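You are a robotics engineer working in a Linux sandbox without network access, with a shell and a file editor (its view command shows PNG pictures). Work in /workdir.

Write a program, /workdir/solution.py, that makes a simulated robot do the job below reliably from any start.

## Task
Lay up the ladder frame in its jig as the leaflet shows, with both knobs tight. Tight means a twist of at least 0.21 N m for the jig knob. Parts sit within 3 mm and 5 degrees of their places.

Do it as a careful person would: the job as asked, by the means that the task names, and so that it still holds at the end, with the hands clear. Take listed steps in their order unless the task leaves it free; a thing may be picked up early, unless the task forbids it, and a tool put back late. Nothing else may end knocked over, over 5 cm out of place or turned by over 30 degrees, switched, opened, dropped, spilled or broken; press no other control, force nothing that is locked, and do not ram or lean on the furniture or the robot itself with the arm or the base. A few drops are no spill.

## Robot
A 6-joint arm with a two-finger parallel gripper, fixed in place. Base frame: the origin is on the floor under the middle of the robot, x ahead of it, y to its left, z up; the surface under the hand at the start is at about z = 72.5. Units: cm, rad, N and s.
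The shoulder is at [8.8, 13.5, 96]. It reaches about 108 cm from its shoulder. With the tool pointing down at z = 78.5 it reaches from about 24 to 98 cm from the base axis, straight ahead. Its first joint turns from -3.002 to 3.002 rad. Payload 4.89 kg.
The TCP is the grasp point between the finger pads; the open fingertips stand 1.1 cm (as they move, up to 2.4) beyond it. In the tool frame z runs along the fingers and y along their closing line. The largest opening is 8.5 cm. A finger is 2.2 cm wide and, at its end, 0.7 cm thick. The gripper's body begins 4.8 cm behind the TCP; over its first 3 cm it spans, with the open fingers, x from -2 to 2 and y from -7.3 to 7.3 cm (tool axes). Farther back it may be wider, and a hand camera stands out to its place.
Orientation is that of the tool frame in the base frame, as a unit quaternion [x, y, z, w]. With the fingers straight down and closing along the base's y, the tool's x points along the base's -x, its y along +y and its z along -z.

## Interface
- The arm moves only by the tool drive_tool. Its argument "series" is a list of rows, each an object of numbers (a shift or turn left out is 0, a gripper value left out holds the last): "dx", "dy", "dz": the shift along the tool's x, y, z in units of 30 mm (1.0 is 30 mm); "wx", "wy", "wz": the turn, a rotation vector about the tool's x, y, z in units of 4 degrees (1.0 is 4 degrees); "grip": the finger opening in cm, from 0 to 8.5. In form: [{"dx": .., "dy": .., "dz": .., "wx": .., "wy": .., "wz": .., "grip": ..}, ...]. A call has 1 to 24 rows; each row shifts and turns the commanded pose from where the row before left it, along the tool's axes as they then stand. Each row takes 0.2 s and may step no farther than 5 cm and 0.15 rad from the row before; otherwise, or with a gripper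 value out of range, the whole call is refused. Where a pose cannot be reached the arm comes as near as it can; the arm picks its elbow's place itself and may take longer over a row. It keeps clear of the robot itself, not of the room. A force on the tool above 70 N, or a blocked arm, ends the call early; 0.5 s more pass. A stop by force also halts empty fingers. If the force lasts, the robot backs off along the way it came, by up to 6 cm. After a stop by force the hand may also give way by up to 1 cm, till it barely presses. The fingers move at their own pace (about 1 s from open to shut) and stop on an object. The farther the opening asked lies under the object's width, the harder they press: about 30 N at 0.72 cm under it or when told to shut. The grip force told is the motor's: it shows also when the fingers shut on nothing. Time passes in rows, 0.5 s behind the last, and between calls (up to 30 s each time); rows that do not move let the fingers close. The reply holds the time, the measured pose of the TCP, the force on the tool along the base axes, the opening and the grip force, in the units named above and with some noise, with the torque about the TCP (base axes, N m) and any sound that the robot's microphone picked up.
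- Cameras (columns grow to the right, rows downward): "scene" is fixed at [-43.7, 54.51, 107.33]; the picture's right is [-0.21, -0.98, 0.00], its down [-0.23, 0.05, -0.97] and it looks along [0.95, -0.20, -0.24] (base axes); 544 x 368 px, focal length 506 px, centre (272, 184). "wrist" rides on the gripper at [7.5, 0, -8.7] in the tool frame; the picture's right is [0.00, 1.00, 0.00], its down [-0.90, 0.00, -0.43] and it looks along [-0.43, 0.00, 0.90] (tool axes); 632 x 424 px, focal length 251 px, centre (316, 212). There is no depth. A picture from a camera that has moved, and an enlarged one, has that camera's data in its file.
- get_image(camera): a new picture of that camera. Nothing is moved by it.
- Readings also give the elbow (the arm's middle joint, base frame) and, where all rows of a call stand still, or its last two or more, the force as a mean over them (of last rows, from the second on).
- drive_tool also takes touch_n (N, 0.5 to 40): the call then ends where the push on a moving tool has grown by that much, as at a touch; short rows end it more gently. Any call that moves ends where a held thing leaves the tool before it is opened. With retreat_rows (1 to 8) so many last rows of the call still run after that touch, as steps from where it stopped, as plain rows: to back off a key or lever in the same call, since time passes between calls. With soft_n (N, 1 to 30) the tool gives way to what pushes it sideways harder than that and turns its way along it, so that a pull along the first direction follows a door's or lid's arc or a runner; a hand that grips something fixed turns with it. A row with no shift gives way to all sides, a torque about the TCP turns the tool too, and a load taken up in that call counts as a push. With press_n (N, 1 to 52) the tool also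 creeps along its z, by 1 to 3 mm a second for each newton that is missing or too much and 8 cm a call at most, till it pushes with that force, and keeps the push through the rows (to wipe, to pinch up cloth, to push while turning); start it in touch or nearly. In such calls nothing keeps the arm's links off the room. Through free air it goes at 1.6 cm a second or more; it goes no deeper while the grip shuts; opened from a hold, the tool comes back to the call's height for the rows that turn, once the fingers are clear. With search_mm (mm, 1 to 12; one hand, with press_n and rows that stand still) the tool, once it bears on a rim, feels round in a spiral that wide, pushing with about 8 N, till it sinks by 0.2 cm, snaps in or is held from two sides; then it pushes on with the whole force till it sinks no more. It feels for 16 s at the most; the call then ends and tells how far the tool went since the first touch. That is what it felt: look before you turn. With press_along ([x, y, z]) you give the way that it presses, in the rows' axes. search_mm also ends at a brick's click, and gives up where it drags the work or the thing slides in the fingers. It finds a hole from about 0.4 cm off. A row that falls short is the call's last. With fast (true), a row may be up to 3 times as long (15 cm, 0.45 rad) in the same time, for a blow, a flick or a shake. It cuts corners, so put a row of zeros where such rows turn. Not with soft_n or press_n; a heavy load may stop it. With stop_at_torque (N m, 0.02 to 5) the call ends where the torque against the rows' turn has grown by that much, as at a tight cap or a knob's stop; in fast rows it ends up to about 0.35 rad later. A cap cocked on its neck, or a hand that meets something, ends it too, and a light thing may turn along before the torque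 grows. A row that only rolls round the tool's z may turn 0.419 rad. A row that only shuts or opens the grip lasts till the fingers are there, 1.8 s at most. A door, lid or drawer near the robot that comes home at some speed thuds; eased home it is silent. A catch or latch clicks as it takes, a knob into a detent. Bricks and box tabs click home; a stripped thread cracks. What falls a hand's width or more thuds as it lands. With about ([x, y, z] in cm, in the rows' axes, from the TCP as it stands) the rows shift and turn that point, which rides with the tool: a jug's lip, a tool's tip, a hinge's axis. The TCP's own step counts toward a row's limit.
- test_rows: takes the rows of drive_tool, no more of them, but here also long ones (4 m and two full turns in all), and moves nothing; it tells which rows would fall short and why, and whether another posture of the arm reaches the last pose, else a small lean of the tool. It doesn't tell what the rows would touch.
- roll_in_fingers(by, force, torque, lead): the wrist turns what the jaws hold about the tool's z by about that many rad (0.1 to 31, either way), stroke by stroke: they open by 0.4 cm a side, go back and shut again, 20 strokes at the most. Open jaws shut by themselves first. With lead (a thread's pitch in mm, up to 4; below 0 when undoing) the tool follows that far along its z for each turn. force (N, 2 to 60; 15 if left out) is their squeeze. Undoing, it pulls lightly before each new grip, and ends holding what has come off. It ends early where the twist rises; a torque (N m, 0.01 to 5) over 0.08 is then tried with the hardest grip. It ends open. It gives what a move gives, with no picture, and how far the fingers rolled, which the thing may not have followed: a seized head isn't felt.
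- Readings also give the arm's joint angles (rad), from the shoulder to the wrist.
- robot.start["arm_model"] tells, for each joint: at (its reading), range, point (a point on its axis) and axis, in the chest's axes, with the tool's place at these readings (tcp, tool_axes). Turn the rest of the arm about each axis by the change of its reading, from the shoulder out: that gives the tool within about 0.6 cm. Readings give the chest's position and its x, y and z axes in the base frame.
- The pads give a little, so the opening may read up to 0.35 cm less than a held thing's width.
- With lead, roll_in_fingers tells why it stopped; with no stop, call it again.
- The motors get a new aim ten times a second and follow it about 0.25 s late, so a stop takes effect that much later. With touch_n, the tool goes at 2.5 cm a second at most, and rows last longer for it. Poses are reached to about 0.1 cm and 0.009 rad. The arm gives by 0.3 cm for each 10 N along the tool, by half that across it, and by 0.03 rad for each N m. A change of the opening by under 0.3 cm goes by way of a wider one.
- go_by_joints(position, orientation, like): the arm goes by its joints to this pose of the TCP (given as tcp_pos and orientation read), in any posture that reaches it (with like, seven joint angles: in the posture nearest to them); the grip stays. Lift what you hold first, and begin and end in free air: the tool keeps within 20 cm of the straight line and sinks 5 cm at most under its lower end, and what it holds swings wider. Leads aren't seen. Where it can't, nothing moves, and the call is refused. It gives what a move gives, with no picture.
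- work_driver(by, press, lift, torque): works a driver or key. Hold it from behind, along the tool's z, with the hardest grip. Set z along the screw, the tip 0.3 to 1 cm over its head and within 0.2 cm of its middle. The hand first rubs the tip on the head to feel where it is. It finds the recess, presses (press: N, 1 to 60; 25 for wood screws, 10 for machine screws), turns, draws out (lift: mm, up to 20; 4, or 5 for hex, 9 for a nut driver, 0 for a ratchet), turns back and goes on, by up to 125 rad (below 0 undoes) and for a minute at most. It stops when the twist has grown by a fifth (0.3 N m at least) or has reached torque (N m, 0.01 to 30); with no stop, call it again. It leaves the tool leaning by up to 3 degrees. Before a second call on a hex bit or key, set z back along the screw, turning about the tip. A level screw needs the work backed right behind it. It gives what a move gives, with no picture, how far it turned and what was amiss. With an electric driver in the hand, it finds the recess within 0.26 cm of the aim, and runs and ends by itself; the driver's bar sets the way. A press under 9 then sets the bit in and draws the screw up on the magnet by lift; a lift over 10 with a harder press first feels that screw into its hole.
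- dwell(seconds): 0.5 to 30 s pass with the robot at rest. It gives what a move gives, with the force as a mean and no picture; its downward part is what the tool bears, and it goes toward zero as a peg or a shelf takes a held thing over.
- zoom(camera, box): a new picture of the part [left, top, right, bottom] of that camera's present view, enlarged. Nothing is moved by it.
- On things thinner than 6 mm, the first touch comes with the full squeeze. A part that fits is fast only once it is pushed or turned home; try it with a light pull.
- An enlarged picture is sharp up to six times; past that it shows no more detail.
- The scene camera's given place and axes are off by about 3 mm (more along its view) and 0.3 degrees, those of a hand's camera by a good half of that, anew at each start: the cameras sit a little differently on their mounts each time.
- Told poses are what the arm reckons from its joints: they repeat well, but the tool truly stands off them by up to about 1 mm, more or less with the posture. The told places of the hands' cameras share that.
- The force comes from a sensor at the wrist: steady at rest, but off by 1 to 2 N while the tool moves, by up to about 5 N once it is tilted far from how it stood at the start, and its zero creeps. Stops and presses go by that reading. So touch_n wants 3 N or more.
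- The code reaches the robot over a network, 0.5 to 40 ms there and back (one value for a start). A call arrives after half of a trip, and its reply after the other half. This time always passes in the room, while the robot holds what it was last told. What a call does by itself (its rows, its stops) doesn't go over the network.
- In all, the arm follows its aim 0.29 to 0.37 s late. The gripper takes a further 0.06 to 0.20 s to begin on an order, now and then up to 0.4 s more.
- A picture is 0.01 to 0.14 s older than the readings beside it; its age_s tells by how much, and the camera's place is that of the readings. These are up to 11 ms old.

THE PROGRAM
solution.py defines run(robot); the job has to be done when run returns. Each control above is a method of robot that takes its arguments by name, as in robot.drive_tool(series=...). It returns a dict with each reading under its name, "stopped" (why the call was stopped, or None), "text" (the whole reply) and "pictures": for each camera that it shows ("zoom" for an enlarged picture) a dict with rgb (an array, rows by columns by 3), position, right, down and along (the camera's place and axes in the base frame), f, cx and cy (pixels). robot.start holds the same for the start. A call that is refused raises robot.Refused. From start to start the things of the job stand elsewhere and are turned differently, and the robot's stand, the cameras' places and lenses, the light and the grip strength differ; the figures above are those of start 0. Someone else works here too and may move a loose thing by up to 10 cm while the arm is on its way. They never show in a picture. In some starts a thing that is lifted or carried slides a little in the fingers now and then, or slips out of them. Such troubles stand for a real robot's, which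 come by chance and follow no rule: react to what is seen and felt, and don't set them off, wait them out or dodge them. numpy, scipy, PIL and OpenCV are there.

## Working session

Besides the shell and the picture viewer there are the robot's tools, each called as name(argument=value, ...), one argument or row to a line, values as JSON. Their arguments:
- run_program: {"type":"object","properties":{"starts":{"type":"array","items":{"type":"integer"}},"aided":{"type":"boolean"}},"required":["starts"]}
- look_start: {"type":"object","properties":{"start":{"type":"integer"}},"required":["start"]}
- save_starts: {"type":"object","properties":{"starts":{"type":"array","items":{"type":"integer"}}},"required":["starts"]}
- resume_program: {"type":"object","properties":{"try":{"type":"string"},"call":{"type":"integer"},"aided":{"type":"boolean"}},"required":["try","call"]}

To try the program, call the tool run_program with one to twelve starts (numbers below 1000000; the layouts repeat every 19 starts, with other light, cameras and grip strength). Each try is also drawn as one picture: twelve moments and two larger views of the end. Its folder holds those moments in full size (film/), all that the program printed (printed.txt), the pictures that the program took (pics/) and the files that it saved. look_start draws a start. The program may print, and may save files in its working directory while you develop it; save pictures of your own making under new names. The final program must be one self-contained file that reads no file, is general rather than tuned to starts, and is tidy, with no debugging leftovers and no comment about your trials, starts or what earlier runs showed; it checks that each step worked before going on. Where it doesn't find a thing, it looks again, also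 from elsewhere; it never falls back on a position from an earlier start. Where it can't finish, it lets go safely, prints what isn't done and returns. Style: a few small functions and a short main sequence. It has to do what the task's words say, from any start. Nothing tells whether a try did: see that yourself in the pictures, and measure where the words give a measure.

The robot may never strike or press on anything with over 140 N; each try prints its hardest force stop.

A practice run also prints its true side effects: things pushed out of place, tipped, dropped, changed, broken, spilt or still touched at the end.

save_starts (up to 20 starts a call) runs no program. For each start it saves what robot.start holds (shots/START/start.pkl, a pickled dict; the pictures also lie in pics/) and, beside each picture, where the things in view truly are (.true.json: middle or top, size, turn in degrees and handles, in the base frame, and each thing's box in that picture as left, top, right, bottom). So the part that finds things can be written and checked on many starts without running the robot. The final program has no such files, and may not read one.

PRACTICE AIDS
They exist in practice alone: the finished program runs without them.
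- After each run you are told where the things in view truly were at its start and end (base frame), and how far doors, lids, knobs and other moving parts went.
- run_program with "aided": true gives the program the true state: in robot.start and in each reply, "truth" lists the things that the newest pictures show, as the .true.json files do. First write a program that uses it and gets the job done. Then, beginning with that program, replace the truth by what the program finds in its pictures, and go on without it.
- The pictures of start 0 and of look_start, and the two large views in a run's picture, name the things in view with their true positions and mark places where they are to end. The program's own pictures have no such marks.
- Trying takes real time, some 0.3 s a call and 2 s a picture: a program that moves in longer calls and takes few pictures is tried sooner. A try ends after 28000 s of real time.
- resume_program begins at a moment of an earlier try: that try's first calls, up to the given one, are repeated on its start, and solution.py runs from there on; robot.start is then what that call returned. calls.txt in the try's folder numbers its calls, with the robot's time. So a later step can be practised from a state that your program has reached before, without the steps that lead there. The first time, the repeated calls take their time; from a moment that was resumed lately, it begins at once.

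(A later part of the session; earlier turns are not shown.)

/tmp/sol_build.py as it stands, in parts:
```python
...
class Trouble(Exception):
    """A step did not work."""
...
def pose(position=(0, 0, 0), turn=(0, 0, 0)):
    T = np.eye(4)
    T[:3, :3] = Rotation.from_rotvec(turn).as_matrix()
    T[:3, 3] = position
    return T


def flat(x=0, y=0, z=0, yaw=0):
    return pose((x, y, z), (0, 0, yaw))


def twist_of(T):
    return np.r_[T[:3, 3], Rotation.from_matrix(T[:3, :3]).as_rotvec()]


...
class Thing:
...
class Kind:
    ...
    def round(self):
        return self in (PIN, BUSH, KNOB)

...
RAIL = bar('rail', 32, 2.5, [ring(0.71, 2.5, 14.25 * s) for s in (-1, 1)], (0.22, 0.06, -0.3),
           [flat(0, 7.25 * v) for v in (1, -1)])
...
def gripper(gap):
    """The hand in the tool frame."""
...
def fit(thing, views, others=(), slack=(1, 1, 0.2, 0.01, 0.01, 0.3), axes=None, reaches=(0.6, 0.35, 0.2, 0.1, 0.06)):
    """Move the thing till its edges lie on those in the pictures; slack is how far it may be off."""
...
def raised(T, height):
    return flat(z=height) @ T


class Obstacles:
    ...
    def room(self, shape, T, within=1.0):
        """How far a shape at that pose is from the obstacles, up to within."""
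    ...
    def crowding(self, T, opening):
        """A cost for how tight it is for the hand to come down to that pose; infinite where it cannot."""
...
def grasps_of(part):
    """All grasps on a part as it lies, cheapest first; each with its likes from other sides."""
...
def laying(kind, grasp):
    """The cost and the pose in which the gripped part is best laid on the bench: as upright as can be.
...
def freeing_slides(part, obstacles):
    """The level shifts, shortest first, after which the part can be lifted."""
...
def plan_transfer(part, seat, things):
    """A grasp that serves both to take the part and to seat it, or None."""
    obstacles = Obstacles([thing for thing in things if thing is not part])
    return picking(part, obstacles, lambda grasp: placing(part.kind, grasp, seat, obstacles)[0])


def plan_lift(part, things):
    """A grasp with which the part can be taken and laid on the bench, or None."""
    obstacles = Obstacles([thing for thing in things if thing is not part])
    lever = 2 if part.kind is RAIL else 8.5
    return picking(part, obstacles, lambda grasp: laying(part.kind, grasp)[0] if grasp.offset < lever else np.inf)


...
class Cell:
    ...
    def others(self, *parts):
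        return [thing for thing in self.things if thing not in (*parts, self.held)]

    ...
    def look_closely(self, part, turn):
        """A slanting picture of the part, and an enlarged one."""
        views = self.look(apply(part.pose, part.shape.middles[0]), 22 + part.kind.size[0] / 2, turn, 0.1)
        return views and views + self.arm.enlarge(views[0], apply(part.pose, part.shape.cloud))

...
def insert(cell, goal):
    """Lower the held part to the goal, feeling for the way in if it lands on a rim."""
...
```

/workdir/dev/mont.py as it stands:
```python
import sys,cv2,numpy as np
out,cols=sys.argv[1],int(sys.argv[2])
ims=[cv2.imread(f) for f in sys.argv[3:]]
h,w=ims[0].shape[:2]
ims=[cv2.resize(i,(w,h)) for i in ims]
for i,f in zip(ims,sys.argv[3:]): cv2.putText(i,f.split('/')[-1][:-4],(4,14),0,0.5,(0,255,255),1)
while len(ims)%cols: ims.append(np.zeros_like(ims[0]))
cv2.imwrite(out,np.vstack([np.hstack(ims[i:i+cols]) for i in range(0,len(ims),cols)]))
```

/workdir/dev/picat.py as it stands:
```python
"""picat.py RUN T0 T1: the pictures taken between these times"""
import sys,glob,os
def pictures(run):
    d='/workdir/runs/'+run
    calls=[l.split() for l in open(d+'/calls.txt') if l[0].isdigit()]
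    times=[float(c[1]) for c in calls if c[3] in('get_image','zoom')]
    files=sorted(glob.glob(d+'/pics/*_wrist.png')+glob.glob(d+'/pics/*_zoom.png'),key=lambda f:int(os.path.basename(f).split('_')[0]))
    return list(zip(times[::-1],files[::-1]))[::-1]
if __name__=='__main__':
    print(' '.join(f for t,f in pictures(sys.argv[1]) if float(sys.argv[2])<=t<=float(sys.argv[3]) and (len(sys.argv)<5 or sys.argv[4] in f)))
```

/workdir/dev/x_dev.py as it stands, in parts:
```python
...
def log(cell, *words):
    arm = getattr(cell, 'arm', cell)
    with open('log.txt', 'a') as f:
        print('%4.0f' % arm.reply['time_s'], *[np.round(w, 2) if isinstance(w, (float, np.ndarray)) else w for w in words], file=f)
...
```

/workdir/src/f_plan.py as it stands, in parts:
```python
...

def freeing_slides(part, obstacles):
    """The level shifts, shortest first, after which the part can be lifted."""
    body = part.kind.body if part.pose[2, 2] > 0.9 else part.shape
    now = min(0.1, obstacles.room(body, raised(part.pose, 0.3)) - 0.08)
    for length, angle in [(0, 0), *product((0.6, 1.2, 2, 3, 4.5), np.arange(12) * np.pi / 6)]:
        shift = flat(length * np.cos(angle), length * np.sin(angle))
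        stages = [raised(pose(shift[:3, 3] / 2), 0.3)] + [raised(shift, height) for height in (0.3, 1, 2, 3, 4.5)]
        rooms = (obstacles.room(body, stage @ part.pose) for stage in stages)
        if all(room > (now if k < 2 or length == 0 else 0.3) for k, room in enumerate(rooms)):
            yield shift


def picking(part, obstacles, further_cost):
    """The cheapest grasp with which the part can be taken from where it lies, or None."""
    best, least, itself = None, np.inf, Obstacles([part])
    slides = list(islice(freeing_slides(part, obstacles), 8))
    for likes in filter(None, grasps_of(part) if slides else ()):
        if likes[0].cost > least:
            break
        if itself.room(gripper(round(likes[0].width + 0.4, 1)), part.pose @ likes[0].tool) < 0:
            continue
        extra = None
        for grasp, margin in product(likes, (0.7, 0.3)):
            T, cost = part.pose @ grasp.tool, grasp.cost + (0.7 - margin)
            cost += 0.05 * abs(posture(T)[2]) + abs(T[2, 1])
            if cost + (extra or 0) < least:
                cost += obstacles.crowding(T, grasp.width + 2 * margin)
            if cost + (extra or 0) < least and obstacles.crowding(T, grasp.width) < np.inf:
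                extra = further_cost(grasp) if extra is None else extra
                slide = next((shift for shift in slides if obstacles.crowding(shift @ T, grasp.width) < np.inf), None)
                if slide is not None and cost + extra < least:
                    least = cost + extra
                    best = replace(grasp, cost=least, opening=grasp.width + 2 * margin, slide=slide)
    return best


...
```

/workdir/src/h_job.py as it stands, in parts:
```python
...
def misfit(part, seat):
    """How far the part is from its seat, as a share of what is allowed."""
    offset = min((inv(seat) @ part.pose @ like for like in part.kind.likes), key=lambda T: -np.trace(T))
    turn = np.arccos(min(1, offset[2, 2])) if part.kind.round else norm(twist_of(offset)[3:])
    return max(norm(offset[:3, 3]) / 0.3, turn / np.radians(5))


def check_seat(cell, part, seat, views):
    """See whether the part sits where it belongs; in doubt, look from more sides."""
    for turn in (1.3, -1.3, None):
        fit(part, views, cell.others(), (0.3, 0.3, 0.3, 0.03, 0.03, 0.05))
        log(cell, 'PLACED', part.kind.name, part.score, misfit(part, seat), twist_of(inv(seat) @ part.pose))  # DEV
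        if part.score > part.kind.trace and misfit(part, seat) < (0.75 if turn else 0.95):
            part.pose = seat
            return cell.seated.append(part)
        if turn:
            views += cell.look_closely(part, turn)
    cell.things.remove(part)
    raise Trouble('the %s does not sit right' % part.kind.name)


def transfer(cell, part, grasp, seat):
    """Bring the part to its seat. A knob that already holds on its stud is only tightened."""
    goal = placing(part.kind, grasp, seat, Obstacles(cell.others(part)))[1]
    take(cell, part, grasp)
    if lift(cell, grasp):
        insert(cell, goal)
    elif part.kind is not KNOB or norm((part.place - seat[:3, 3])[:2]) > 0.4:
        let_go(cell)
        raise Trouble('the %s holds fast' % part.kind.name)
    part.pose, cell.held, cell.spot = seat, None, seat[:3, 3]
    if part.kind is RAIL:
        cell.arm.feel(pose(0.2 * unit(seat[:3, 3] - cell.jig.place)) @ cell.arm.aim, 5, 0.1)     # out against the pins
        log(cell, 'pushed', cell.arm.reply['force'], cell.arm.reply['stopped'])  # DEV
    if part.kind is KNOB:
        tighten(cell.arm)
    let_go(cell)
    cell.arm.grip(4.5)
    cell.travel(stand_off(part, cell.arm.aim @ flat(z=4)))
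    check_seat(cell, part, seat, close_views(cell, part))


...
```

View /tmp/m.png

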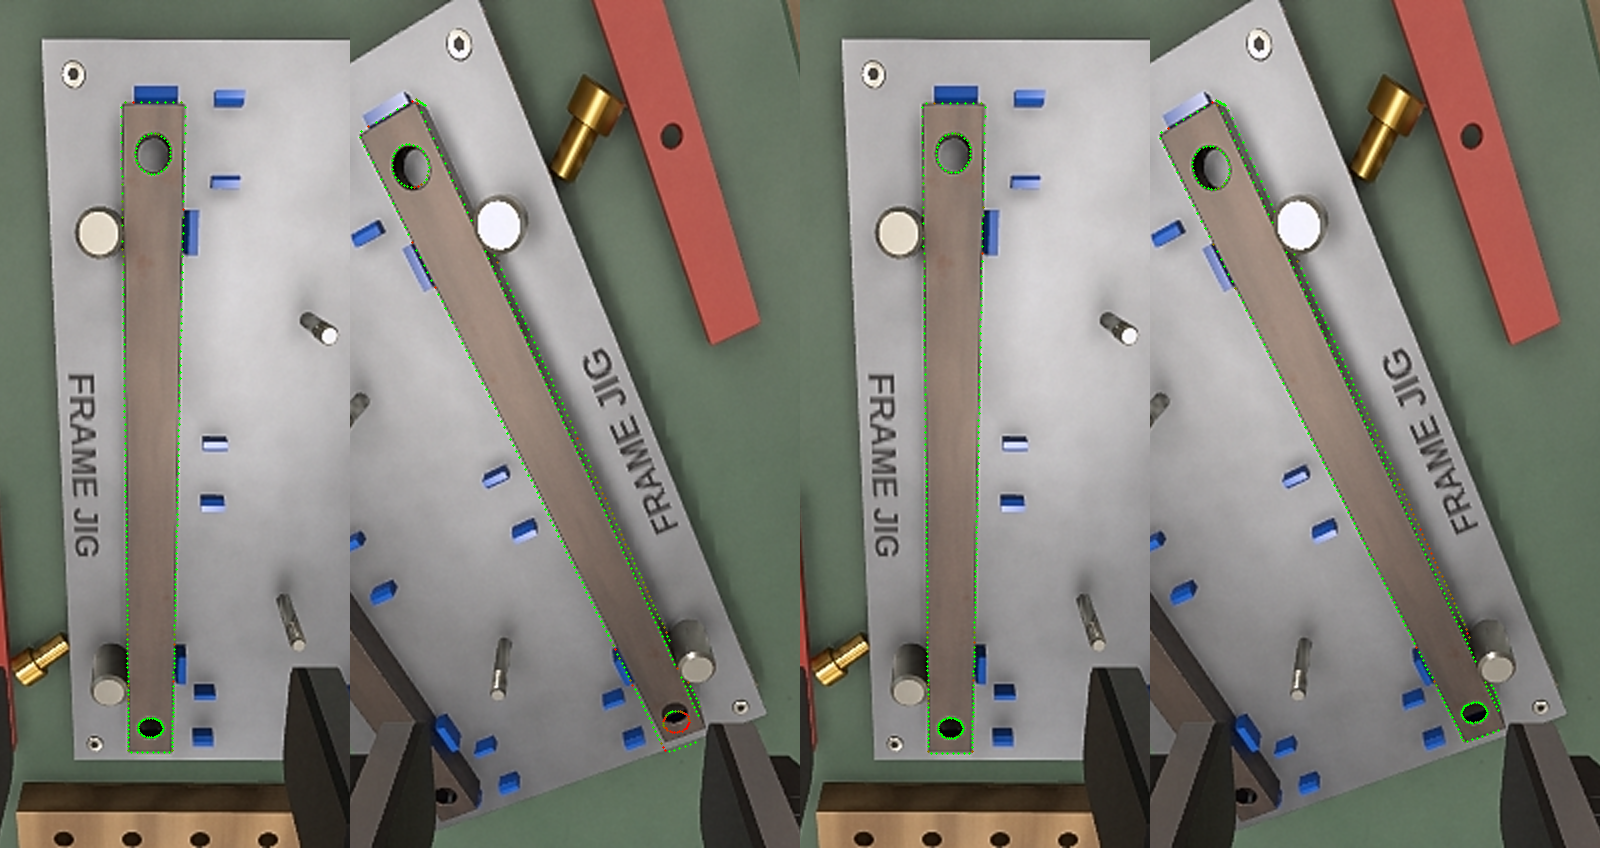

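```bash
cd /workdir; python - <<'E'
s=open('src/h_job.py').read()
old=s[s.index('def check_seat'):s.index('def transfer')]
new='''def check_seat(cell, part, seat, views):
    """See whether the part sits where it belongs; in doubt, look from more sides."""
    seen = part
    for turn in (1.3, -1.3, None):
        fits = [fit(replace(part, pose=T), views, cell.others(part), (0.3, 0.3, 0.3, 0.03, 0.03, 0.05))
                for T in (seat, seen.pose)]
        seen = max(fits, key=lambda thing: thing.score)
        log(cell, 'PLACED', part.kind.name, seen.score, misfit(seen, seat), twist_of(inv(seat) @ seen.pose))  # DEV
        if seen.score > part.kind.trace and misfit(seen, seat) < (0.75 if turn else 0.95):
            part.pose = seat
            return cell.seated.append(part)
        if turn:
            views += cell.look_closely(part, turn)
    cell.things.remove(part)
    raise Trouble('the %s does not sit right' % part.kind.name)


'''
open('src/h_job.py','w').write(s.replace(old,new))
E
python dev/mont.py /tmp/m.png 2 $(python dev/picat.py 023_start123 1066 1082 zoom) $(python dev/picat.py 023_start123 1110 1124 zoom); cat dev/x_dev.py; cat dev/cases.py | head -40
```

```text
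import pickle
np.set_printoptions(suppress=True, linewidth=200)
STATE = None
def log(cell, *words):
    arm = getattr(cell, 'arm', cell)
    with open('log.txt', 'a') as f:
        print('%4.0f' % arm.reply['time_s'], *[np.round(w, 2) if isinstance(w, (float, np.ndarray)) else w for w in words], file=f)
def said(cell):
    return getattr(cell, 'arm', cell).reply['text'].split('chest axes')[-1].split(']]')[-1].replace('\n', ' | ')
def state(cell):
    return cell.arm.lens.tolist(), [(t.kind.name, t.pose.tolist(), t in cell.seated) for t in cell.things]
def save(cell):
    pickle.dump(state(cell), open('state_%06.1f.pkl' % cell.arm.reply['time_s'], 'wb'))
def keep(cell, views):
    pickle.dump((state(cell), cell.spot, len(views), TRUTH[-len(views):]), open('search_%06.1f.pkl' % cell.arm.reply['time_s'], 'wb'))
def restore(cell):
    if STATE is None or cell.arm.reply['time_s'] < 1: return False
    kinds = {k.name: k for k in PARTS + (JIG, RACK, LEAFLET)}
    cell.arm.lens[:] = STATE[0]
    cell.things = [Thing(kinds[n].shape, np.array(T), kinds[n], 1.0) for n, T, _ in STATE[1]]
    cell.seated = [t for t, row in zip(cell.things, STATE[1]) if row[2]]
    cell.jig = cell.things[0]; cell.spot = cell.jig.place
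    return True
TRUTH = []
def _view(self):
    reply = self.robot.get_image(camera='wrist')
    TRUTH.append(reply.get('truth'))
    return View(reply['pictures']['wrist'], self.hand(), self.lens)
Arm.view = _view
def verify(cell, thing):
    c = thing.shape.corners; c = apply(thing.pose, (c.min(0) + c.max(0)) / 2)
    rows = [t for truth in TRUTH[-5:] if truth for t in (truth['things'] if isinstance(truth, dict) else truth) if thing.kind.name in t['name'].replace('slotted ', '')]
    if rows and len(TRUTH) > 25:
        t = min(rows, key=lambda t: norm(c - t['centre']))
        log(cell, '  TRUTH', c - t['centre'], 'tilt', t['tilt'], 'mine', np.degrees(np.arccos(min(1, thing.pose[2, 2]))))
"""the searches of a run, for offline work"""
import sys,pickle; sys.path.insert(0,'/workdir/dev')
from load import *
from picat import pictures
def name_of(t):
    n=t['name'].replace('slotted ','').replace('plain middle','cross')
    return next((k for k in KINDS if k in n and k!='jig'),None)
def cases(run,local=True):
    pics=[(t,f) for t,f in pictures(run)]
    for f in sorted(glob.glob('/workdir/runs/%s/search_*.pkl'%run)):
        (lens,rows),spot,n,truths=pickle.load(open(f,'rb')); t=float(f[-10:-4]); lens=np.array(lens)
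        if local and n>3: continue
        files=[p for tt,p in pics if tt<=t+.16 and 'wrist' in p][-min(n,3 if n<=3 else 13):]
        cell=S.Cell.__new__(S.Cell); cell.things=[S.Thing(KINDS[k].shape,np.array(T),KINDS[k],1.0) for k,T,_ in rows]
        cell.seated=[x for x,r in zip(cell.things,rows) if r[2]]; cell.jig=cell.things[0]; cell.held=None; cell.spot=spot
        cell.arm=types.SimpleNamespace(lens=lens,reply={'time_s':t})
        tr={}
        for T in truths[-len(files):]:
            for x in (T['things'] if isinstance(T,dict) else T or []): tr[tuple(x['centre'])]=x
        new=[x for x in tr.values() if name_of(x) and x['centre'][2]>70 and not any(y.kind.name==name_of(x) and np.linalg.norm(centre(y)-x['centre'])<1 for y in cell.things)]
        yield types.SimpleNamespace(run=run,t=t,cell=cell,files=files,lens=lens,new=new,later=[(tt,p) for tt,p in pics if tt>t+.16])
def crop(v,p,r=6,size=240):
    c=v.project(np.array(p,float)); h=int(r*v.f/np.linalg.norm(v.camera[:3,3]-p))
    return cv2.resize(cv2.getRectSubPix(v.rgb[:,:,::-1].copy(),(2*h,2*h),tuple(map(float,np.clip(c,0,v.size-1)))),(size,size),interpolation=cv2.INTER_CUBIC)
def opening(run):
    """the views of a run's first survey, and the things as then found"""
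    f=sorted(glob.glob('/workdir/runs/%s/state_*.pkl'%run))[0]; lens,rows=pickle.load(open(f,'rb')); lens=np.array(lens)
    things=[S.Thing(KINDS[k].shape,np.array(T),KINDS[k],1.0) for k,T,_ in rows]
    files=[p for t,p in pictures(run) if 'wrist' in p][1:17]
    return [view(p,lens) for p in files],things
```

View /tmp/m.png

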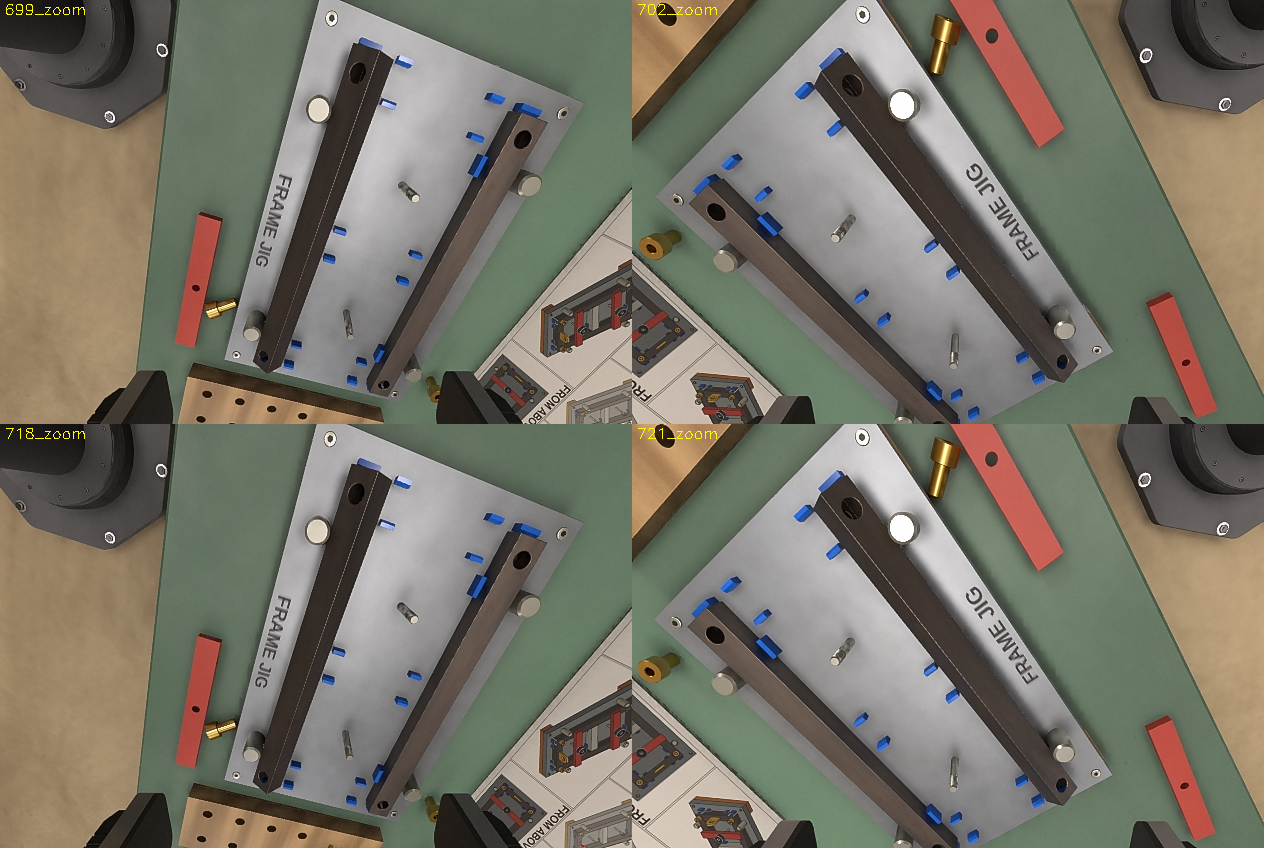

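```bash
cd /workdir; cat > /tmp/t51.py <<'E'
import sys,time; sys.path.insert(0,'/tmp'); sys.path.insert(0,'/workdir/dev')
from t42 import *
from dataclasses import replace
from itertools import islice
run='023_start123'
(lens,rows),spot,n,tr=pickle.load(open('/workdir/runs/%s/search_1063.5.pkl'%run,'rb'))
things=[S.Thing(KINDS[k].shape,np.array(T),KINDS[k],1.0) for k,T,_ in rows]
jig=things[0]
rail=S.Thing(S.RAIL.shape,jig.pose@S.pose((-0.04,-6.22,1.0),(0.64,0,0)),S.RAIL,1.0)
ob=S.Obstacles(things)
print('slides',[s[:2,3] for s in islice(S.freeing_slides(rail,ob),8)])
print([ob.room(rail.shape,S.raised(rail.pose,h)) for h in (0,0.3,1,2,3,4.5)])
n=0
for likes in S.grasps_of(rail):
    if not likes: continue
    n+=1
    if n<12 or n%40==0:
        g=likes[0]; T=rail.pose@g.tool
        print(n,len(likes),round(g.cost,2),round(g.offset,1),S.twist_of(np.linalg.inv(jig.pose)@T),ob.room(S.gripper(3.1),T),[ob.crowding(rail.pose@g.tool,3.1) for g in likes],S.laying(S.RAIL,g)[0])
print(n)
t=time.time(); print(S.plan_transfer(rail,jig.pose@S.RAIL.seats[1],things+[rail]),time.time()-t); print(S.plan_lift(rail,things+[rail]))
E
python /tmp/t51.py
```

```text
slides []
[np.float64(-0.03418449129978285), np.float64(0.02018833548830301), np.float64(-0.10894683962181873), np.float64(0.3893577988125543), np.float64(0.9873766586491399), np.float64(1.0)]
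1 2 0.04 0.0 [-0.039 -8.046  3.452  0.    -2.981 -0.988] 0.18035160271259087 [np.float64(0.021473790511739397), np.float64(0.021473790511739397)] 0
2 2 0.04 0.0 [-0.039 -8.046  3.452 -2.502 -0.     0.001] 0.18035160271259087 [np.float64(0.021473790511739397), np.float64(0.021473790511739397)] 0
3 2 0.06 0.0 [-0.038 -8.285  3.773  0.    -2.981 -0.988] 0.501189807444689 [np.float64(0.0), np.float64(0.0)] 0
4 2 0.06 0.0 [-0.038 -8.285  3.773 -2.502 -0.     0.001] 0.501189807444689 [np.float64(0.0), np.float64(0.0)] 0
5 2 0.14 0.0 [-0.039 -7.807  3.131  0.    -2.981 -0.988] -0.14048660201950725 [inf, inf] 0
6 2 0.14 0.0 [-0.039 -7.807  3.131 -2.502 -0.     0.001] -0.14048660201950725 [inf, inf] 0
7 2 0.15 0.0 [-0.039 -7.789  3.107  0.    -2.981 -0.988] -0.16454946737439968 [inf, inf] 0
8 2 0.15 0.0 [-0.039 -7.789  3.107 -2.502 -0.     0.001] -0.16454946737439968 [inf, inf] 0
9 2 0.16 0.0 [-0.038 -8.524  4.094  0.    -2.981 -0.988] 0.8220280121767871 [np.float64(0.0), np.float64(0.0)] 0
10 2 0.16 0.0 [-0.038 -8.524  4.094 -2.502 -0.     0.001] 0.8220280121767871 [np.float64(0.0), np.float64(0.0)] 0
11 2 0.23 0.2 [-0.399 -8.128  3.563  0.071  2.847  0.943] 0.18133584135532033 [np.float64(0.021121954374275748), np.float64(0.021121954374285865)] 0
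40 2 0.43 1.6 [ 1.461 -8.046  3.452 -2.502 -0.     0.001] 0.18041442897246895 [np.float64(0.02145124515295358), np.float64(0.021451245152948484)] 0
80 2 0.58 0.2 [-0.75  -8.654  4.269 -2.478  0.124 -0.374] 0.8193615929660325 [np.float64(0.0), np.float64(0.0)] 0
120 2 0.72 1.7 [ 1.821 -7.889  3.241 -2.496 -0.062  0.189] -0.1408144215733671 [inf, inf] 0
160 2 0.78 1.0 [-0.49  -8.188  3.643 -2.448 -0.186  0.561] 0.15005098982713605 [np.float64(0.033727286633242946), np.float64(0.033727286633242946)] 0
200 2 0.87 1.0 [-0.491 -7.949  3.322 -2.448 -0.186  0.561] -0.17078721490496207 [inf, inf] 0
240 2 0.94 0.9 [-0.178 -8.165  3.612 -2.406 -0.247  0.745] 0.11428141195951014 [inf, inf] 0
280 2 1.01 2.0 [ 2.51  -8.188  3.643 -2.448 -0.186  0.561] 0.150050989248939 [np.float64(0.03372728689334405), np.float64(0.03372728689334405)] 0
320 2 1.04 2.9 [ 2.602 -8.606  4.204 -2.496  0.062 -0.187] 0.8230122502413053 [np.float64(0.0), np.float64(0.0)] 0
360 2 1.13 0.8 [ 1.604 -8.107  3.534 -2.353 -0.307  0.927] 0.0696388183076806 [inf, inf] 0
400 2 1.19 3.0 [ 2.962 -8.762  4.415 -2.502 -0.     0.001] 1.0 [np.float64(0.0), np.float64(0.0)] 0
440 2 1.27 4.3 [ 4.101 -8.128  3.563 -2.496  0.062 -0.187] 0.18139866703698715 [np.float64(0.02109959472931384), np.float64(0.02109959472931384)] 0
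480 2 1.34 3.4 [-4.086 -8.428  3.965 -2.448  0.185 -0.559] 0.47239548052638725 [np.float64(0.0), np.float64(0.0)] 0
520 2 1.39 4.2 [-3.826 -8.175  3.626 -2.478 -0.124  0.375] 0.17620707172255834 [np.float64(0.022987221994948744), np.float64(0.022987221994943463)] 0
560 2 1.47 4.7 [-4.899 -7.889  3.242 -2.496  0.062 -0.187] -0.13943953596053404 [inf, inf] 0
600 2 1.52 3.4 [-4.086 -8.667  4.286 -2.448  0.185 -0.559] 0.7932336852584712 [np.float64(0.0), np.float64(0.0)] 0
640 2 1.55 4.2 [-3.826 -8.653  4.268 -2.478 -0.124  0.375] 0.8178834811867404 [np.float64(0.0), np.float64(0.0)] 0
680 2 1.63 4.0 [-3.491 -7.931  3.298 -2.448 -0.186  0.561] -0.19485007968168588 [inf, inf] 0
720 2 1.69 4.9 [ 5.173 -7.919  3.281 -2.478 -0.124  0.375] -0.16869400009899493 [inf, inf] 0
760 2 1.75 3.6 [-4.398 -8.644  4.255 -2.407  0.246 -0.743] 0.7574570415445407 [np.float64(0.0), np.float64(0.0)] 0
800 2 1.79 4.3 [-4.177 -8.844  4.525 -2.496 -0.062  0.189] 1.0 [np.float64(0.0), np.float64(0.0)] 0
840 2 1.87 3.7 [ 2.819 -8.108  3.536 -2.353  0.307 -0.925] 0.07122154432964578 [inf, inf] 0
880 2 1.91 7.5 [-7.539 -8.046  3.452 -2.502 -0.     0.001] 0.18041443070703167 [np.float64(0.021451244530659833), np.float64(0.021451244530654737)] 0
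920 2 1.96 4.2 [-3.825 -8.892  4.589 -2.478 -0.124  0.375] 1.0 [np.float64(0.0), np.float64(0.0)] 0
960 2 2.04 7.3 [-7.178 -8.367  3.883 -2.496 -0.062  0.189] 0.5008619896253776 [np.float64(0.0), np.float64(0.0)] 0
1000 2 2.09 5.1 [-5.898 -8.644  4.255 -2.407  0.246 -0.743] 0.7575198683826017 [np.float64(0.0), np.float64(0.0)] 0
1040 2 2.14 5.2 [ 5.822 -7.926  3.291 -2.406 -0.247  0.745] -0.20655679392896786 [inf, inf] 0
1080 2 2.22 6.1 [ 6.323 -8.844  4.525 -2.496 -0.062  0.189] 1.0 [np.float64(0.0), np.float64(0.0)] 0
1120 2 2.28 5.2 [-6.18  -8.586  4.178 -2.353  0.307 -0.925] 0.7128979555283905 [np.float64(0.0), np.float64(0.0)] 0
1160 2 2.31 7.8 [-8.25  -8.415  3.948 -2.478  0.124 -0.374] 0.4985862162283752 [np.float64(0.033425006298636505), np.float64(0.008141009095206682)] 0
1200 2 2.39 9.0 [-9.039 -7.807  3.131 -2.502 -0.     0.001] -0.14048660028493032 [inf, inf] 0
1240 2 2.44 6.9 [ 6.101 -8.166  3.614 -2.407  0.246 -0.743] 0.11584345660565987 [inf, inf] 0
1280 2 2.5 6.6 [ 7.323 -8.642  4.254 -2.406 -0.247  0.745] 0.5480667445630383 [np.float64(0.0), np.float64(0.0)] 0
1320 2 2.54 6.7 [-7.399 -7.909  3.269 -2.407  0.246 -0.743] -0.3214101879524023 [inf, inf] 0
1360 2 2.62 8.0 [-8.899 -8.405  3.935 -2.407  0.246 -0.743] -0.38779480959435464 [inf, inf] 0
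1400 2 2.66 6.8 [-5.895 -8.585  4.176 -2.353 -0.307  0.927] 0.7113780557663176 [np.float64(0.0), np.float64(0.0)] 0
1440 2 2.71 5.2 [-4.395 -8.823  4.497 -2.353 -0.307  0.927] 0.8735397638562965 [np.float64(0.0), np.float64(0.0)] 0
1480 2 2.79 10.3 [10.102 -8.367  3.884 -2.496  0.062 -0.187] -0.6318875324863289 [inf, inf] 0
1520 2 2.86 6.9 [ 6.414 -8.905  4.607 -2.448  0.185 -0.559] 1.0 [np.float64(0.0), np.float64(0.0)] 0
1560 2 2.9 9.5 [-10.087  -8.189   3.644  -2.448   0.185  -0.559] -0.5528929282304973 [inf, inf] 0
1600 2 2.97 9.1 [-9.398 -8.845  4.525 -2.496  0.062 -0.187] -0.10601133930142792 [inf, inf] 0
1640 2 3.03 9.5 [10.009 -7.949  3.322 -2.448 -0.186  0.561] -0.7665352012641297 [inf, inf] 0
1680 2 3.06 10.8 [11.174 -8.175  3.626 -2.478 -0.124  0.375] -0.41598913362991574 [inf, inf] 0
1720 2 3.15 12.0 [-12.039  -7.789   3.107  -2.502  -0.      0.001] -0.6124752831951572 [inf, inf] 0
1760 2 3.21 7.1 [-7.177 -9.083  4.846 -2.496 -0.062  0.189] 1.0 [np.float64(0.0), np.float64(0.0)] 0
1800 2 3.25 11.8 [-11.679  -7.871   3.217  -2.496  -0.062   0.189] -0.41598913362991574 [inf, inf] 0
1840 2 3.29 9.9 [ 9.102 -8.644  4.255 -2.407  0.246 -0.743] -0.7932912232896997 [inf, inf] 0
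1880 2 3.38 11.1 [11.822 -8.404  3.933 -2.406 -0.247  0.745] -0.4351196143788485 [inf, inf] 0
1920 2 3.41 11.5 [10.913 -8.189  3.644 -2.448  0.185 -0.559] -0.34717100498373266 [inf, inf] 0
1960 2 3.46 11.4 [-10.678  -8.404   3.933  -2.406  -0.247   0.745] -0.4350567921662929 [inf, inf] 0
2000 2 3.55 11.4 [10.601 -8.166  3.614 -2.407  0.246 -0.743] -0.34717100498373266 [inf, inf] 0
2040 2 3.61 13.3 [-13.179  -7.889   3.242  -2.496  -0.062   0.189] -0.3401038622063579 [inf, inf] 0
2080 2 3.65 11.2 [-11.899  -7.909   3.269  -2.407   0.246  -0.743] -0.41598913362991574 [inf, inf] 0
2120 2 3.72 13.7 [13.821 -7.871  3.217 -2.496 -0.062  0.189] -0.1648772892410335 [inf, inf] 0
2160 2 3.78 13.0 [-12.49   -8.188   3.643  -2.448  -0.186   0.561] -0.6408951923104798 [inf, inf] 0
2200 2 3.81 15.0 [-15.038  -8.286   3.774  -2.502  -0.      0.001] -0.033505175137820586 [inf, inf] 0
2240 2 3.9 14.8 [-14.678  -8.129   3.563  -2.496  -0.062   0.189] -0.06128948256863964 [inf, inf] 0
2280 2 3.96 10.1 [-10.177  -9.083   4.846  -2.496  -0.062   0.189] -0.5693451869213555 [inf, inf] 0
2320 2 4.01 14.0 [-14.587  -8.189   3.645  -2.448   0.185  -0.559] 0.15187141056279074 [np.float64(0.4638560027129161), np.float64(0.568427018088073)] 0
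2360 2 4.04 14.9 [14.602 -8.606  4.204 -2.496  0.062 -0.187] 0.39945978905673307 [np.float64(0.041712496186136844), np.float64(0.041712496186136844)] 0
2400 2 4.13 14.1 [14.822 -8.404  3.933 -2.406 -0.247  0.745] 0.38525346787941284 [np.float64(0.6634696207420893), np.float64(0.430138114286301)] 0
2440 2 4.16 13.9 [14.51  -8.666  4.285 -2.448 -0.186  0.561] 0.2905598252285937 [np.float64(0.8550978834655705), np.float64(0.5957133803750699)] 0
2480 2 4.21 11.2 [-10.395  -8.823   4.497  -2.353  -0.307   0.927] -0.6334288861046873 [inf, inf] 0
2520 2 4.26 14.5 [13.913 -7.932  3.299 -2.448  0.185 -0.559] -0.517893053994392 [inf, inf] 0
2560 2 4.34 14.1 [14.823 -8.643  4.254 -2.406 -0.247  0.745] 0.390229511411303 [np.float64(0.5570591726202284), np.float64(0.6132369630354353)] 0
2600 2 4.37 13.8 [-14.25   -8.893   4.59   -2.478   0.124  -0.374] 0.2940108663700842 [np.float64(0.7304635176093841), np.float64(0.9704364732440777)] 0
2640 2 4.45 14.4 [-13.677  -8.643   4.255  -2.406  -0.247   0.745] -0.005453582054804174 [inf, inf] 0
2680 2 4.5 15.5 [-15.491  -7.951   3.324  -2.448  -0.186   0.561] -0.22204177422705884 [inf, inf] 0
2720 2 4.58 15.4 [15.101 -8.166  3.614 -2.407  0.246 -0.743] -0.030853836862419826 [inf, inf] 0
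2760 2 4.64 14.4 [15.104 -7.85   3.189 -2.353 -0.307  0.927] -0.27519942783219165 [inf, inf] 0
2800 2 4.73 15.4 [-16.681  -8.348   3.858  -2.353   0.307  -0.925] 0.13296457475284695 [inf, np.float64(0.4302163568190749)] 0
2840 2 4.87 15.9 [-17.251  -8.178   3.629  -2.478   0.124  -0.374] 0.06915413856678354 [inf, inf] 0
2880 2 5.07 15.8 [17.174 -8.653  4.268 -2.478 -0.124  0.375] 0.3298354335925029 [np.float64(0.027565052755282288), np.float64(0.018396338297163323)] 0
2920 2 5.41 15.7 [-16.68   -8.826   4.5    -2.353   0.307  -0.925] 0.437112166826088 [np.float64(0.0202492087939123), np.float64(0.0202492087939123)] 0
2944
None 0.056018829345703125
None
```

```bash
cd /workdir; python - <<'E'
s=open('src/f_plan.py').read()
old=s[s.index('def freeing_slides'):s.index('def picking')]
new='''def freeing_slides(part, obstacles):
    """The level shifts, shortest first, after which the part can be lifted. At worst it may graze something."""
    body = part.kind.body if part.pose[2, 2] > 0.9 else part.shape
    now = min(0.1, obstacles.room(body, raised(part.pose, 0.3)) - 0.08)
    for length, angle, graze in (0, 0, 0), *product((0.6, 1.2, 2, 3, 4.5), np.arange(12) * np.pi / 6, [0]), (0, 0, 0.25):
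        shift = flat(length * np.cos(angle), length * np.sin(angle))
        stages = [raised(pose(shift[:3, 3] / 2), 0.3)] + [raised(shift, height) for height in (0.3, 1, 2, 3, 4.5)]
        rooms = (obstacles.room(body, stage @ part.pose) + graze for stage in stages)
        if all(room > (now if k < 2 or length == 0 else 0.3) for k, room in enumerate(rooms)):
            yield shift


'''
open('src/f_plan.py','w').write(s.replace(old,new))
E
python /tmp/t51.py | tail -12 | cut -c1-200; grep -n -B8 -A22 "TROUBLE" runs/023_start114/log.txt | cut -c1-210 | head -150
```

```text
       [ 0.001,  0.   , -1.   ,  3.857],
       [ 0.   ,  0.   ,  0.   ,  1.   ]]), width=np.float64(2.5), cost=np.float64(0.9417967536767669), offset=np.float64(0.0005711417731916311), opening=np.float64(3.9), slide=array([[1., 0., 0., 0.],
       [0., 1., 0., 0.],
       [0., 0., 1., 0.],
       [0., 0., 0., 1.]])) 0.533109188079834
Grasp(tool=array([[-1.   ,  0.   , -0.001,  0.002],
       [ 0.   ,  1.   ,  0.   ,  0.   ],
       [ 0.001,  0.   , -1.   ,  3.457],
       [ 0.   ,  0.   ,  0.   ,  1.   ]]), width=np.float64(2.5), cost=np.float64(0.718964222627327), offset=np.float64(0.0004895500913070317), opening=np.float64(3.9), slide=array([[1., 0., 0., 0.],
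       [0., 1., 0., 0.],
       [0., 0., 1., 0.],
       [0., 0., 0., 1.]]))
99- 461 host 0.93 [-0.04 -0.04 -0.06]
100- 465 down [-0.02  0.02  0.19] [0.2, -0.5, 0.9] [0.08, 0.02, 0.07]
101- 472 PLACED bush 0.85 0.19 [ 0.05  0.02  0.01 -0.   -0.   -0.  ]
102- 485 seen bush 0.77 [ 0.01 -0.02  0.07 -0.01  0.    0.  ] grasp 1.53 2.08 [ 19.93 -15.17  -0.44   0.14   2.69  -0.03]
103- 492 grip 1.92 34.1 [-0.01  0.02 -0.01 -0.    0.01  0.  ] [0.3, -0.8, -0.3] [0.1, 0.04, 0.03]
104- 506 parked [-27.   -12.    -1.19  -0.     0.    -2.09] [-0.02 -0.04  0.07] [1.1, -0.4, 1.4]
105- 514 seen bush 0.84 [ 0.01  0.12 -0.   -0.    0.   -0.01] grasp 0.26 2.08 [-27.   -12.     1.49   2.22  -2.22  -0.  ]
106- 521 grip 2.08 33.6 [-0.01 -0.01  0.04 -0.    0.   -0.  ] [0.1, -0.9, 0.7] [0.11, 0.03, 0.03]
107: 525 TROUBLE the part slipped out of the fingers 0.0 [37.81 33.1  86.33]  | stopped in row 10: the held thing left the tool; the commanded pose is now the measured one
108- 534 match bush 0.69 [-20.91 -10.57  -2.55   0.04   1.39  -0.05]
109- 546   close 0.8 [-20.91 -10.56  -2.58   0.05   1.39  -0.06] [-0.98  0.    0.18]
110- 565 seen bush 0.61 [ 0.01  0.    0.03 -0.    0.    0.  ] grasp 2.57 1.28 [-21.43 -10.52  -0.44  -3.04   0.12   0.7 ]
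111- 572 grip 1.92 34.3 [-0.01 -0.01  0.01  0.   -0.   -0.01] [0.1, 0.4, 0.3] [-0.09, 0.04, 0.06]
112: 573 TROUBLE the fingers did not get the bush 2.73 [32.25 34.15 75.6 ] 
113- 585 match bush 0.69 [-20.93 -10.54  -2.55   0.05   1.39  -0.05]
114- 594   close 0.8 [-20.91 -10.55  -2.6    0.05   1.39  -0.06] [-0.98 -0.    0.18]
115- 607 seen bush 0.61 [-0.   -0.03 -0.01 -0.    0.    0.  ] grasp 2.57 1.28 [-21.42 -10.51  -0.46  -3.04   0.11   0.7 ]
116- 614 grip 1.92 33.9 [-0.01  0.04  0.01  0.   -0.    0.  ] [1.1, 0.4, 0.0] [-0.07, 0.18, 0.12]
117: 615 TROUBLE the fingers did not get the bush 2.68 [32.17 34.15 75.58] 
118- 625 match bush 0.71 [-20.95 -10.6   -2.55   0.05   1.39  -0.06]
119- 640 seen bush 0.61 [ 0.01  0.01  0.08 -0.    0.    0.  ] grasp 2.57 1.28 [-21.46 -10.56  -0.41  -3.04   0.11   0.7 ]
120- 647 grip 1.92 33.6 [-0.01 -0.03 -0.01  0.    0.    0.  ] [0.8, 0.1, -0.6] [-0.01, 0.13, 0.07]
121: 648 TROUBLE the fingers did not get the bush 2.73 [32.25 34.13 75.65] 
122- 662 match bush 0.71 [-20.96 -10.61  -2.55   0.05   1.39  -0.06]
123- 681 seen bush 0.6 [ 0.01  0.03  0.05 -0.    0.    0.  ] grasp 2.57 1.28 [-21.47 -10.58  -0.41  -3.04   0.11   0.7 ]
124- 688 grip 1.27 33.6 [-0.06 -0.02  0.02  0.01 -0.01 -0.  ] [0.7, 0.2, 0.6] [-0.09, 0.06, 0.09]
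125- 696 parked [-27.   -12.    -0.95   0.     0.     0.  ] [ 0.    0.   -0.17] [-0.9, -0.3, -0.8]
126- 704 seen bush 0.09 [-0.82 -0.31 -0.    0.    0.    0.  ] grasp 0.26 2.08 [-27.   -12.     1.73   2.22  -2.22  -0.  ]
127: 704 TROUBLE the bush is not where it was 4.47 [27.2  37.09 86.19] 
128- 712 match bush 0.71 [-24.51 -12.09  -2.55   0.     1.39   0.  ]
129- 722 seen bush 0.75 [ 0.01  0.01  0.07  0.    0.   -0.  ] grasp 1.45 2.08 [-22.02 -12.09  -0.7   -3.06  -0.     0.7 ]
130- 729 grip 1.92 33.8 [-0.03  0.05  0.06 -0.    0.    0.  ] [1.0, 0.3, 0.3] [-0.1, 0.17, 0.12]
131- 738 in hand 0.81 0.81 [-0.11 -0.02 -0.05 -0.   -0.   -0.  ] 1.92 [0.6, 0.4, -0.2] [-0.1, 0.04, 0.11]
132- 738 host 0.85 [ 0.1   0.07 -0.  ]
133- 739 in hand 0.83 0.83 [ 0.03 -0.02  0.01 -0.   -0.01 -0.  ] 1.92 [0.8, 0.6, -0.4] [-0.1, 0.06, 0.16]
134- 739 host 0.85 [ 0.1   0.06 -0.  ]
135- 743 down [-0.    0.01  0.16] [0.8, 0.6, -0.4] [-0.08, 0.08, 0.14]
136- 749 PLACED bush 0.88 0.67 [-0.08  0.08 -0.16 -0.   -0.    0.  ]
137- 753 seen lug 0.76 [-0.01 -0.01 -0.    0.    0.   -0.  ] grasp 0.1 0.6 [27.22  4.17  3.89 -0.12  3.14  0.  ]
138- 760 grip 0.6 32.6 [-0.01  0.04 -0.   -0.   -0.    0.  ] [0.2, -0.4, 0.1] [0.02, 0.06, 0.04]
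139- 769 in hand 0.78 0.78 [ 0.08 -0.05  0.03 -0.   -0.   -0.  ] 0.6 [0.8, -0.4, -1.4] [0.04, 0.12, 0.01]
140- 769 host 0.84 [ 0.06  0.01 -0.01]
141- 770 in hand 0.78 0.78 [-0.04  0.02 -0.01  0.    0.    0.  ] 0.6 [0.8, -0.8, -1.2] [0.11, 0.14, 0.04]
142- 770 host 0.89 [ 0.07  0.05 -0.  ]
143- 774 down [0.01 0.01 0.02] [0.2, 0.0, 0.6] [0.0, 0.03, 0.03]
144- 780 PLACED lug 0.76 0.25 [ 0.03 -0.04  0.06  0.    0.    0.  ]
145- 785 seen lug 0.75 [-0.03 -0.01 -0.    0.   -0.   -0.  ] grasp 0.15 0.6 [26.88  8.66  3.89 -0.12  3.14  0.  ]
146- 792 grip 0.6 33.1 [ 0.01 -0.04 -0.03  0.   -0.   -0.  ] [0.4, -0.1, -0.2] [0.06, 0.03, 0.02]
147- 798 in hand 0.63 0.81 [ 0.   -0.05  0.53 -0.01  0.01 -0.02] 0.6 [0.7, -0.1, -1.1] [0.0, 0.11, 0.01]
148- 798 host 0.84 [-0.01  0.04 -0.01]
149- 799 in hand 0.81 0.81 [-0.03  0.02 -0.01 -0.    0.   -0.  ] 0.6 [0.8, 0.1, -0.7] [-0.02, 0.13, 0.02]
```

```bash
cd /workdir; grep -n -B9 -A12 "TROUBLE" runs/023_start118/log.txt | cut -c1-230 | head -90; grep -h "TROUBLE" runs/023_start1{09,10,11,12,13,20,24}/log.txt | cut -c1-150
```

```text
28- 208 in hand 0.66 0.68 [ 0.03  0.05  0.02 -0.    0.   -0.  ] 1.96 [0.4, 0.5, -0.5] [-0.07, 0.06, 0.0]
29- 208 host 0.84 [ 0.01  0.03 -0.01]
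30- 212 down [-0.02 -0.01  0.08] [0.7, 0.6, 0.4] [-0.05, 0.07, 0.0]
31- 218 PLACED pin 0.81 0.14 [ 0.02  0.04  0.01  0.   -0.    0.  ]
32- 248 seen pin 0.68 [ 0.   -0.02 -0.03 -0.    0.    0.  ] grasp 3.9 2.0 [ 21.39 -17.57  -0.96  -0.05  -3.14  -0.  ]
33- 254 grip 1.96 26.7 [-0.02  0.05 -0.09 -0.   -0.   -0.  ] [-0.5, 0.9, 0.6] [-0.13, -0.06, 0.01]
34- 274 parked [-48.    -3.    -2.56  -0.61   1.48   0.61] [0.11 0.05 0.13] [0.4, 1.0, 0.5]
35- 287 seen pin 0.51 [-0.    0.08  0.08  0.   -0.    0.  ] grasp 1.38 2.0 [-46.11  -1.11  -0.71   2.59   1.07  -0.8 ]
36- 295 grip 0.0 22.3 [-0.02 -0.03 -0.04 -0.    0.01 -0.  ] [-0.7, 0.0, 0.1] [0.01, -0.07, 0.03]
37: 296 TROUBLE the fingers did not get the pin 3.4 [21.38 72.59 75.34] 
38- 307 match pin 0.6 [-41.26   0.54  -2.56   2.16   0.12  -2.17]
39- 322   close 0.57 [-41.26   0.58  -2.5    2.16   0.13  -2.16] [-1.  0. -0.]
40- 336 seen pin 0.5 [-0.   -0.19 -0.46 -0.09  0.   -0.  ] grasp 1.37 2.0 [-43.91   0.26  -0.65  -0.15   2.54   0.05]
41- 342 grip 2.0 26.6 [ 0.01  0.05 -0.01 -0.   -0.01 -0.01] [0.7, 0.7, -1.2] [-0.15, 0.0, -0.09]
42- 352 in hand 0.44 0.57 [-0.24  0.06 -0.17  0.01  0.5   0.01] 2.0 [0.2, -0.7, -3.0] [-0.2, -0.01, -0.02]
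43- 352 host 0.81 [0.   0.03 0.  ]
44- 354 in hand 0.54 0.56 [ 0.04 -0.04  0.02 -0.    0.   -0.  ] 2.0 [-0.1, -0.1, -2.0] [-0.02, -0.01, 0.01]
45- 354 host 0.86 [-0.02  0.05 -0.01]
46- 356 down [0.03 0.   2.25] [0.6, -0.1, 0.0] [-0.02, 0.0, 0.0]
47- 374 searched [-0.09 -0.12  1.84] [2.3, -1.1, 4.4] 
48- 376 in hand 0.38 0.48 [-0.23  0.04  0.88  0.01  0.13  0.  ] 1.96 [0.4, 0.0, -2.3] [-0.09, 0.05, -0.04]
49- 376 host 0.86 [-0.01  0.04 -0.  ]
--
51- 397 searched [0.2  0.17 0.76] [-2.2, 0.0, 6.9] 
52- 399 in hand 0.49 0.51 [ 0.05  0.    0.02 -0.   -0.   -0.  ] 1.96 [0.3, 0.3, -1.8] [-0.09, 0.05, -0.04]
53- 399 host 0.84 [-0.01  0.05  0.  ]
54- 402 down [0.   0.   0.79] [0.6, 0.0, -0.6] [-0.02, 0.07, -0.01]
55- 419 searched [0.16 0.23 0.72] [-2.4, 1.5, 5.0] 
56- 422 in hand 0.47 0.49 [ 0.03  0.01  0.01  0.   -0.    0.  ] 1.96 [0.5, 0.1, -2.1] [-0.06, 0.08, -0.03]
57- 422 host 0.84 [-0.02  0.07 -0.01]
58- 425 down [ 0.07 -0.03  0.7 ] [0.5, 0.0, -0.2] [0.03, 0.06, -0.01]
59- 442 searched [0.23 0.2  0.61] [-2.0, 1.0, 6.4] 
60: 444 TROUBLE the pin does not go in 1.96 [69.27 41.47 81.63] 
61- 463 parked [-48.    -3.    -1.76   0.     0.    -0.52] [-0.03 -0.06 -0.29] [0.2, 0.3, -1.6]
62- 475 forget pin 0.26
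63- 475 match pin 0.6 [-47.41  -3.35  -2.56  -1.94   0.49   1.94]
64- 489   close 0.68 [-47.51  -3.41  -2.58  -1.93   0.51   1.93] [-1.  0. -0.]
65- 502 seen pin 0.58 [-0.    0.02 -0.05 -0.    0.    0.  ] grasp 1.4 2.0 [-49.83  -2.08  -0.72   0.66   2.47  -0.2 ]
66- 508 grip 1.96 26.9 [ 0.01  0.02 -0.04 -0.    0.01 -0.01] [-0.2, -0.6, -1.9] [-0.11, -0.01, 0.01]
67- 519 in hand 0.84 0.86 [-0.15  0.05 -0.07  0.    0.    0.  ] 1.96 [0.1, -0.5, -3.3] [-0.24, -0.02, 0.01]
68- 519 host 0.83 [-0.01  0.04  0.01]
69- 520 in hand 0.83 0.83 [ 0.02  0.01  0.01 -0.   -0.   -0.  ] 1.96 [0.3, -0.8, -3.4] [-0.22, -0.01, -0.01]
70- 520 host 0.84 [-0.01  0.   -0.01]
71- 524 down [0.   0.   0.04] [-0.1, -0.5, -2.4] [-0.34, -0.1, 0.06]
72- 530 PLACED pin 0.85 0.18 [ 0.02 -0.04 -0.02 -0.   -0.01  0.  ]
 214 TROUBLE the fingers met something by the rail 3.88 [39.23 50.57 77.02]  | stopped in row 12: the force on the tool changed by as much as was aske
 307 TROUBLE the part slipped out of the fingers 0.0 [45.79 56.08 77.5 ]  | stopped in row 1: the held thing left the tool; the commanded pose is now 
 532 TROUBLE the part slipped out of the fingers 0.0 [85.28 29.77 79.67]  | stopped in row 11: the held thing left the tool; the commanded pose is now
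 702 TROUBLE the part slipped out of the fingers 0.0 [80.69 24.61 83.86]  | stopped in row 8: the held thing left the tool; the commanded pose is now 
 266 TROUBLE the part slipped out of the fingers 0.0 [39.87 47.58 79.42]  | stopped in row 12: the held thing left the tool; the commanded pose is now
 474 TROUBLE the part slipped out of the fingers 0.0 [63.02 15.41 82.04]  | stopped in row 15: the held thing left the tool; the commanded pose is now
```

```bash
cd /workdir; python dev/mont.py /tmp/m.png 3 $(python dev/picat.py 023_start118 286 377 zoom) $(python dev/picat.py 023_start118 500 520 zoom)
```

```text
(no output)
```

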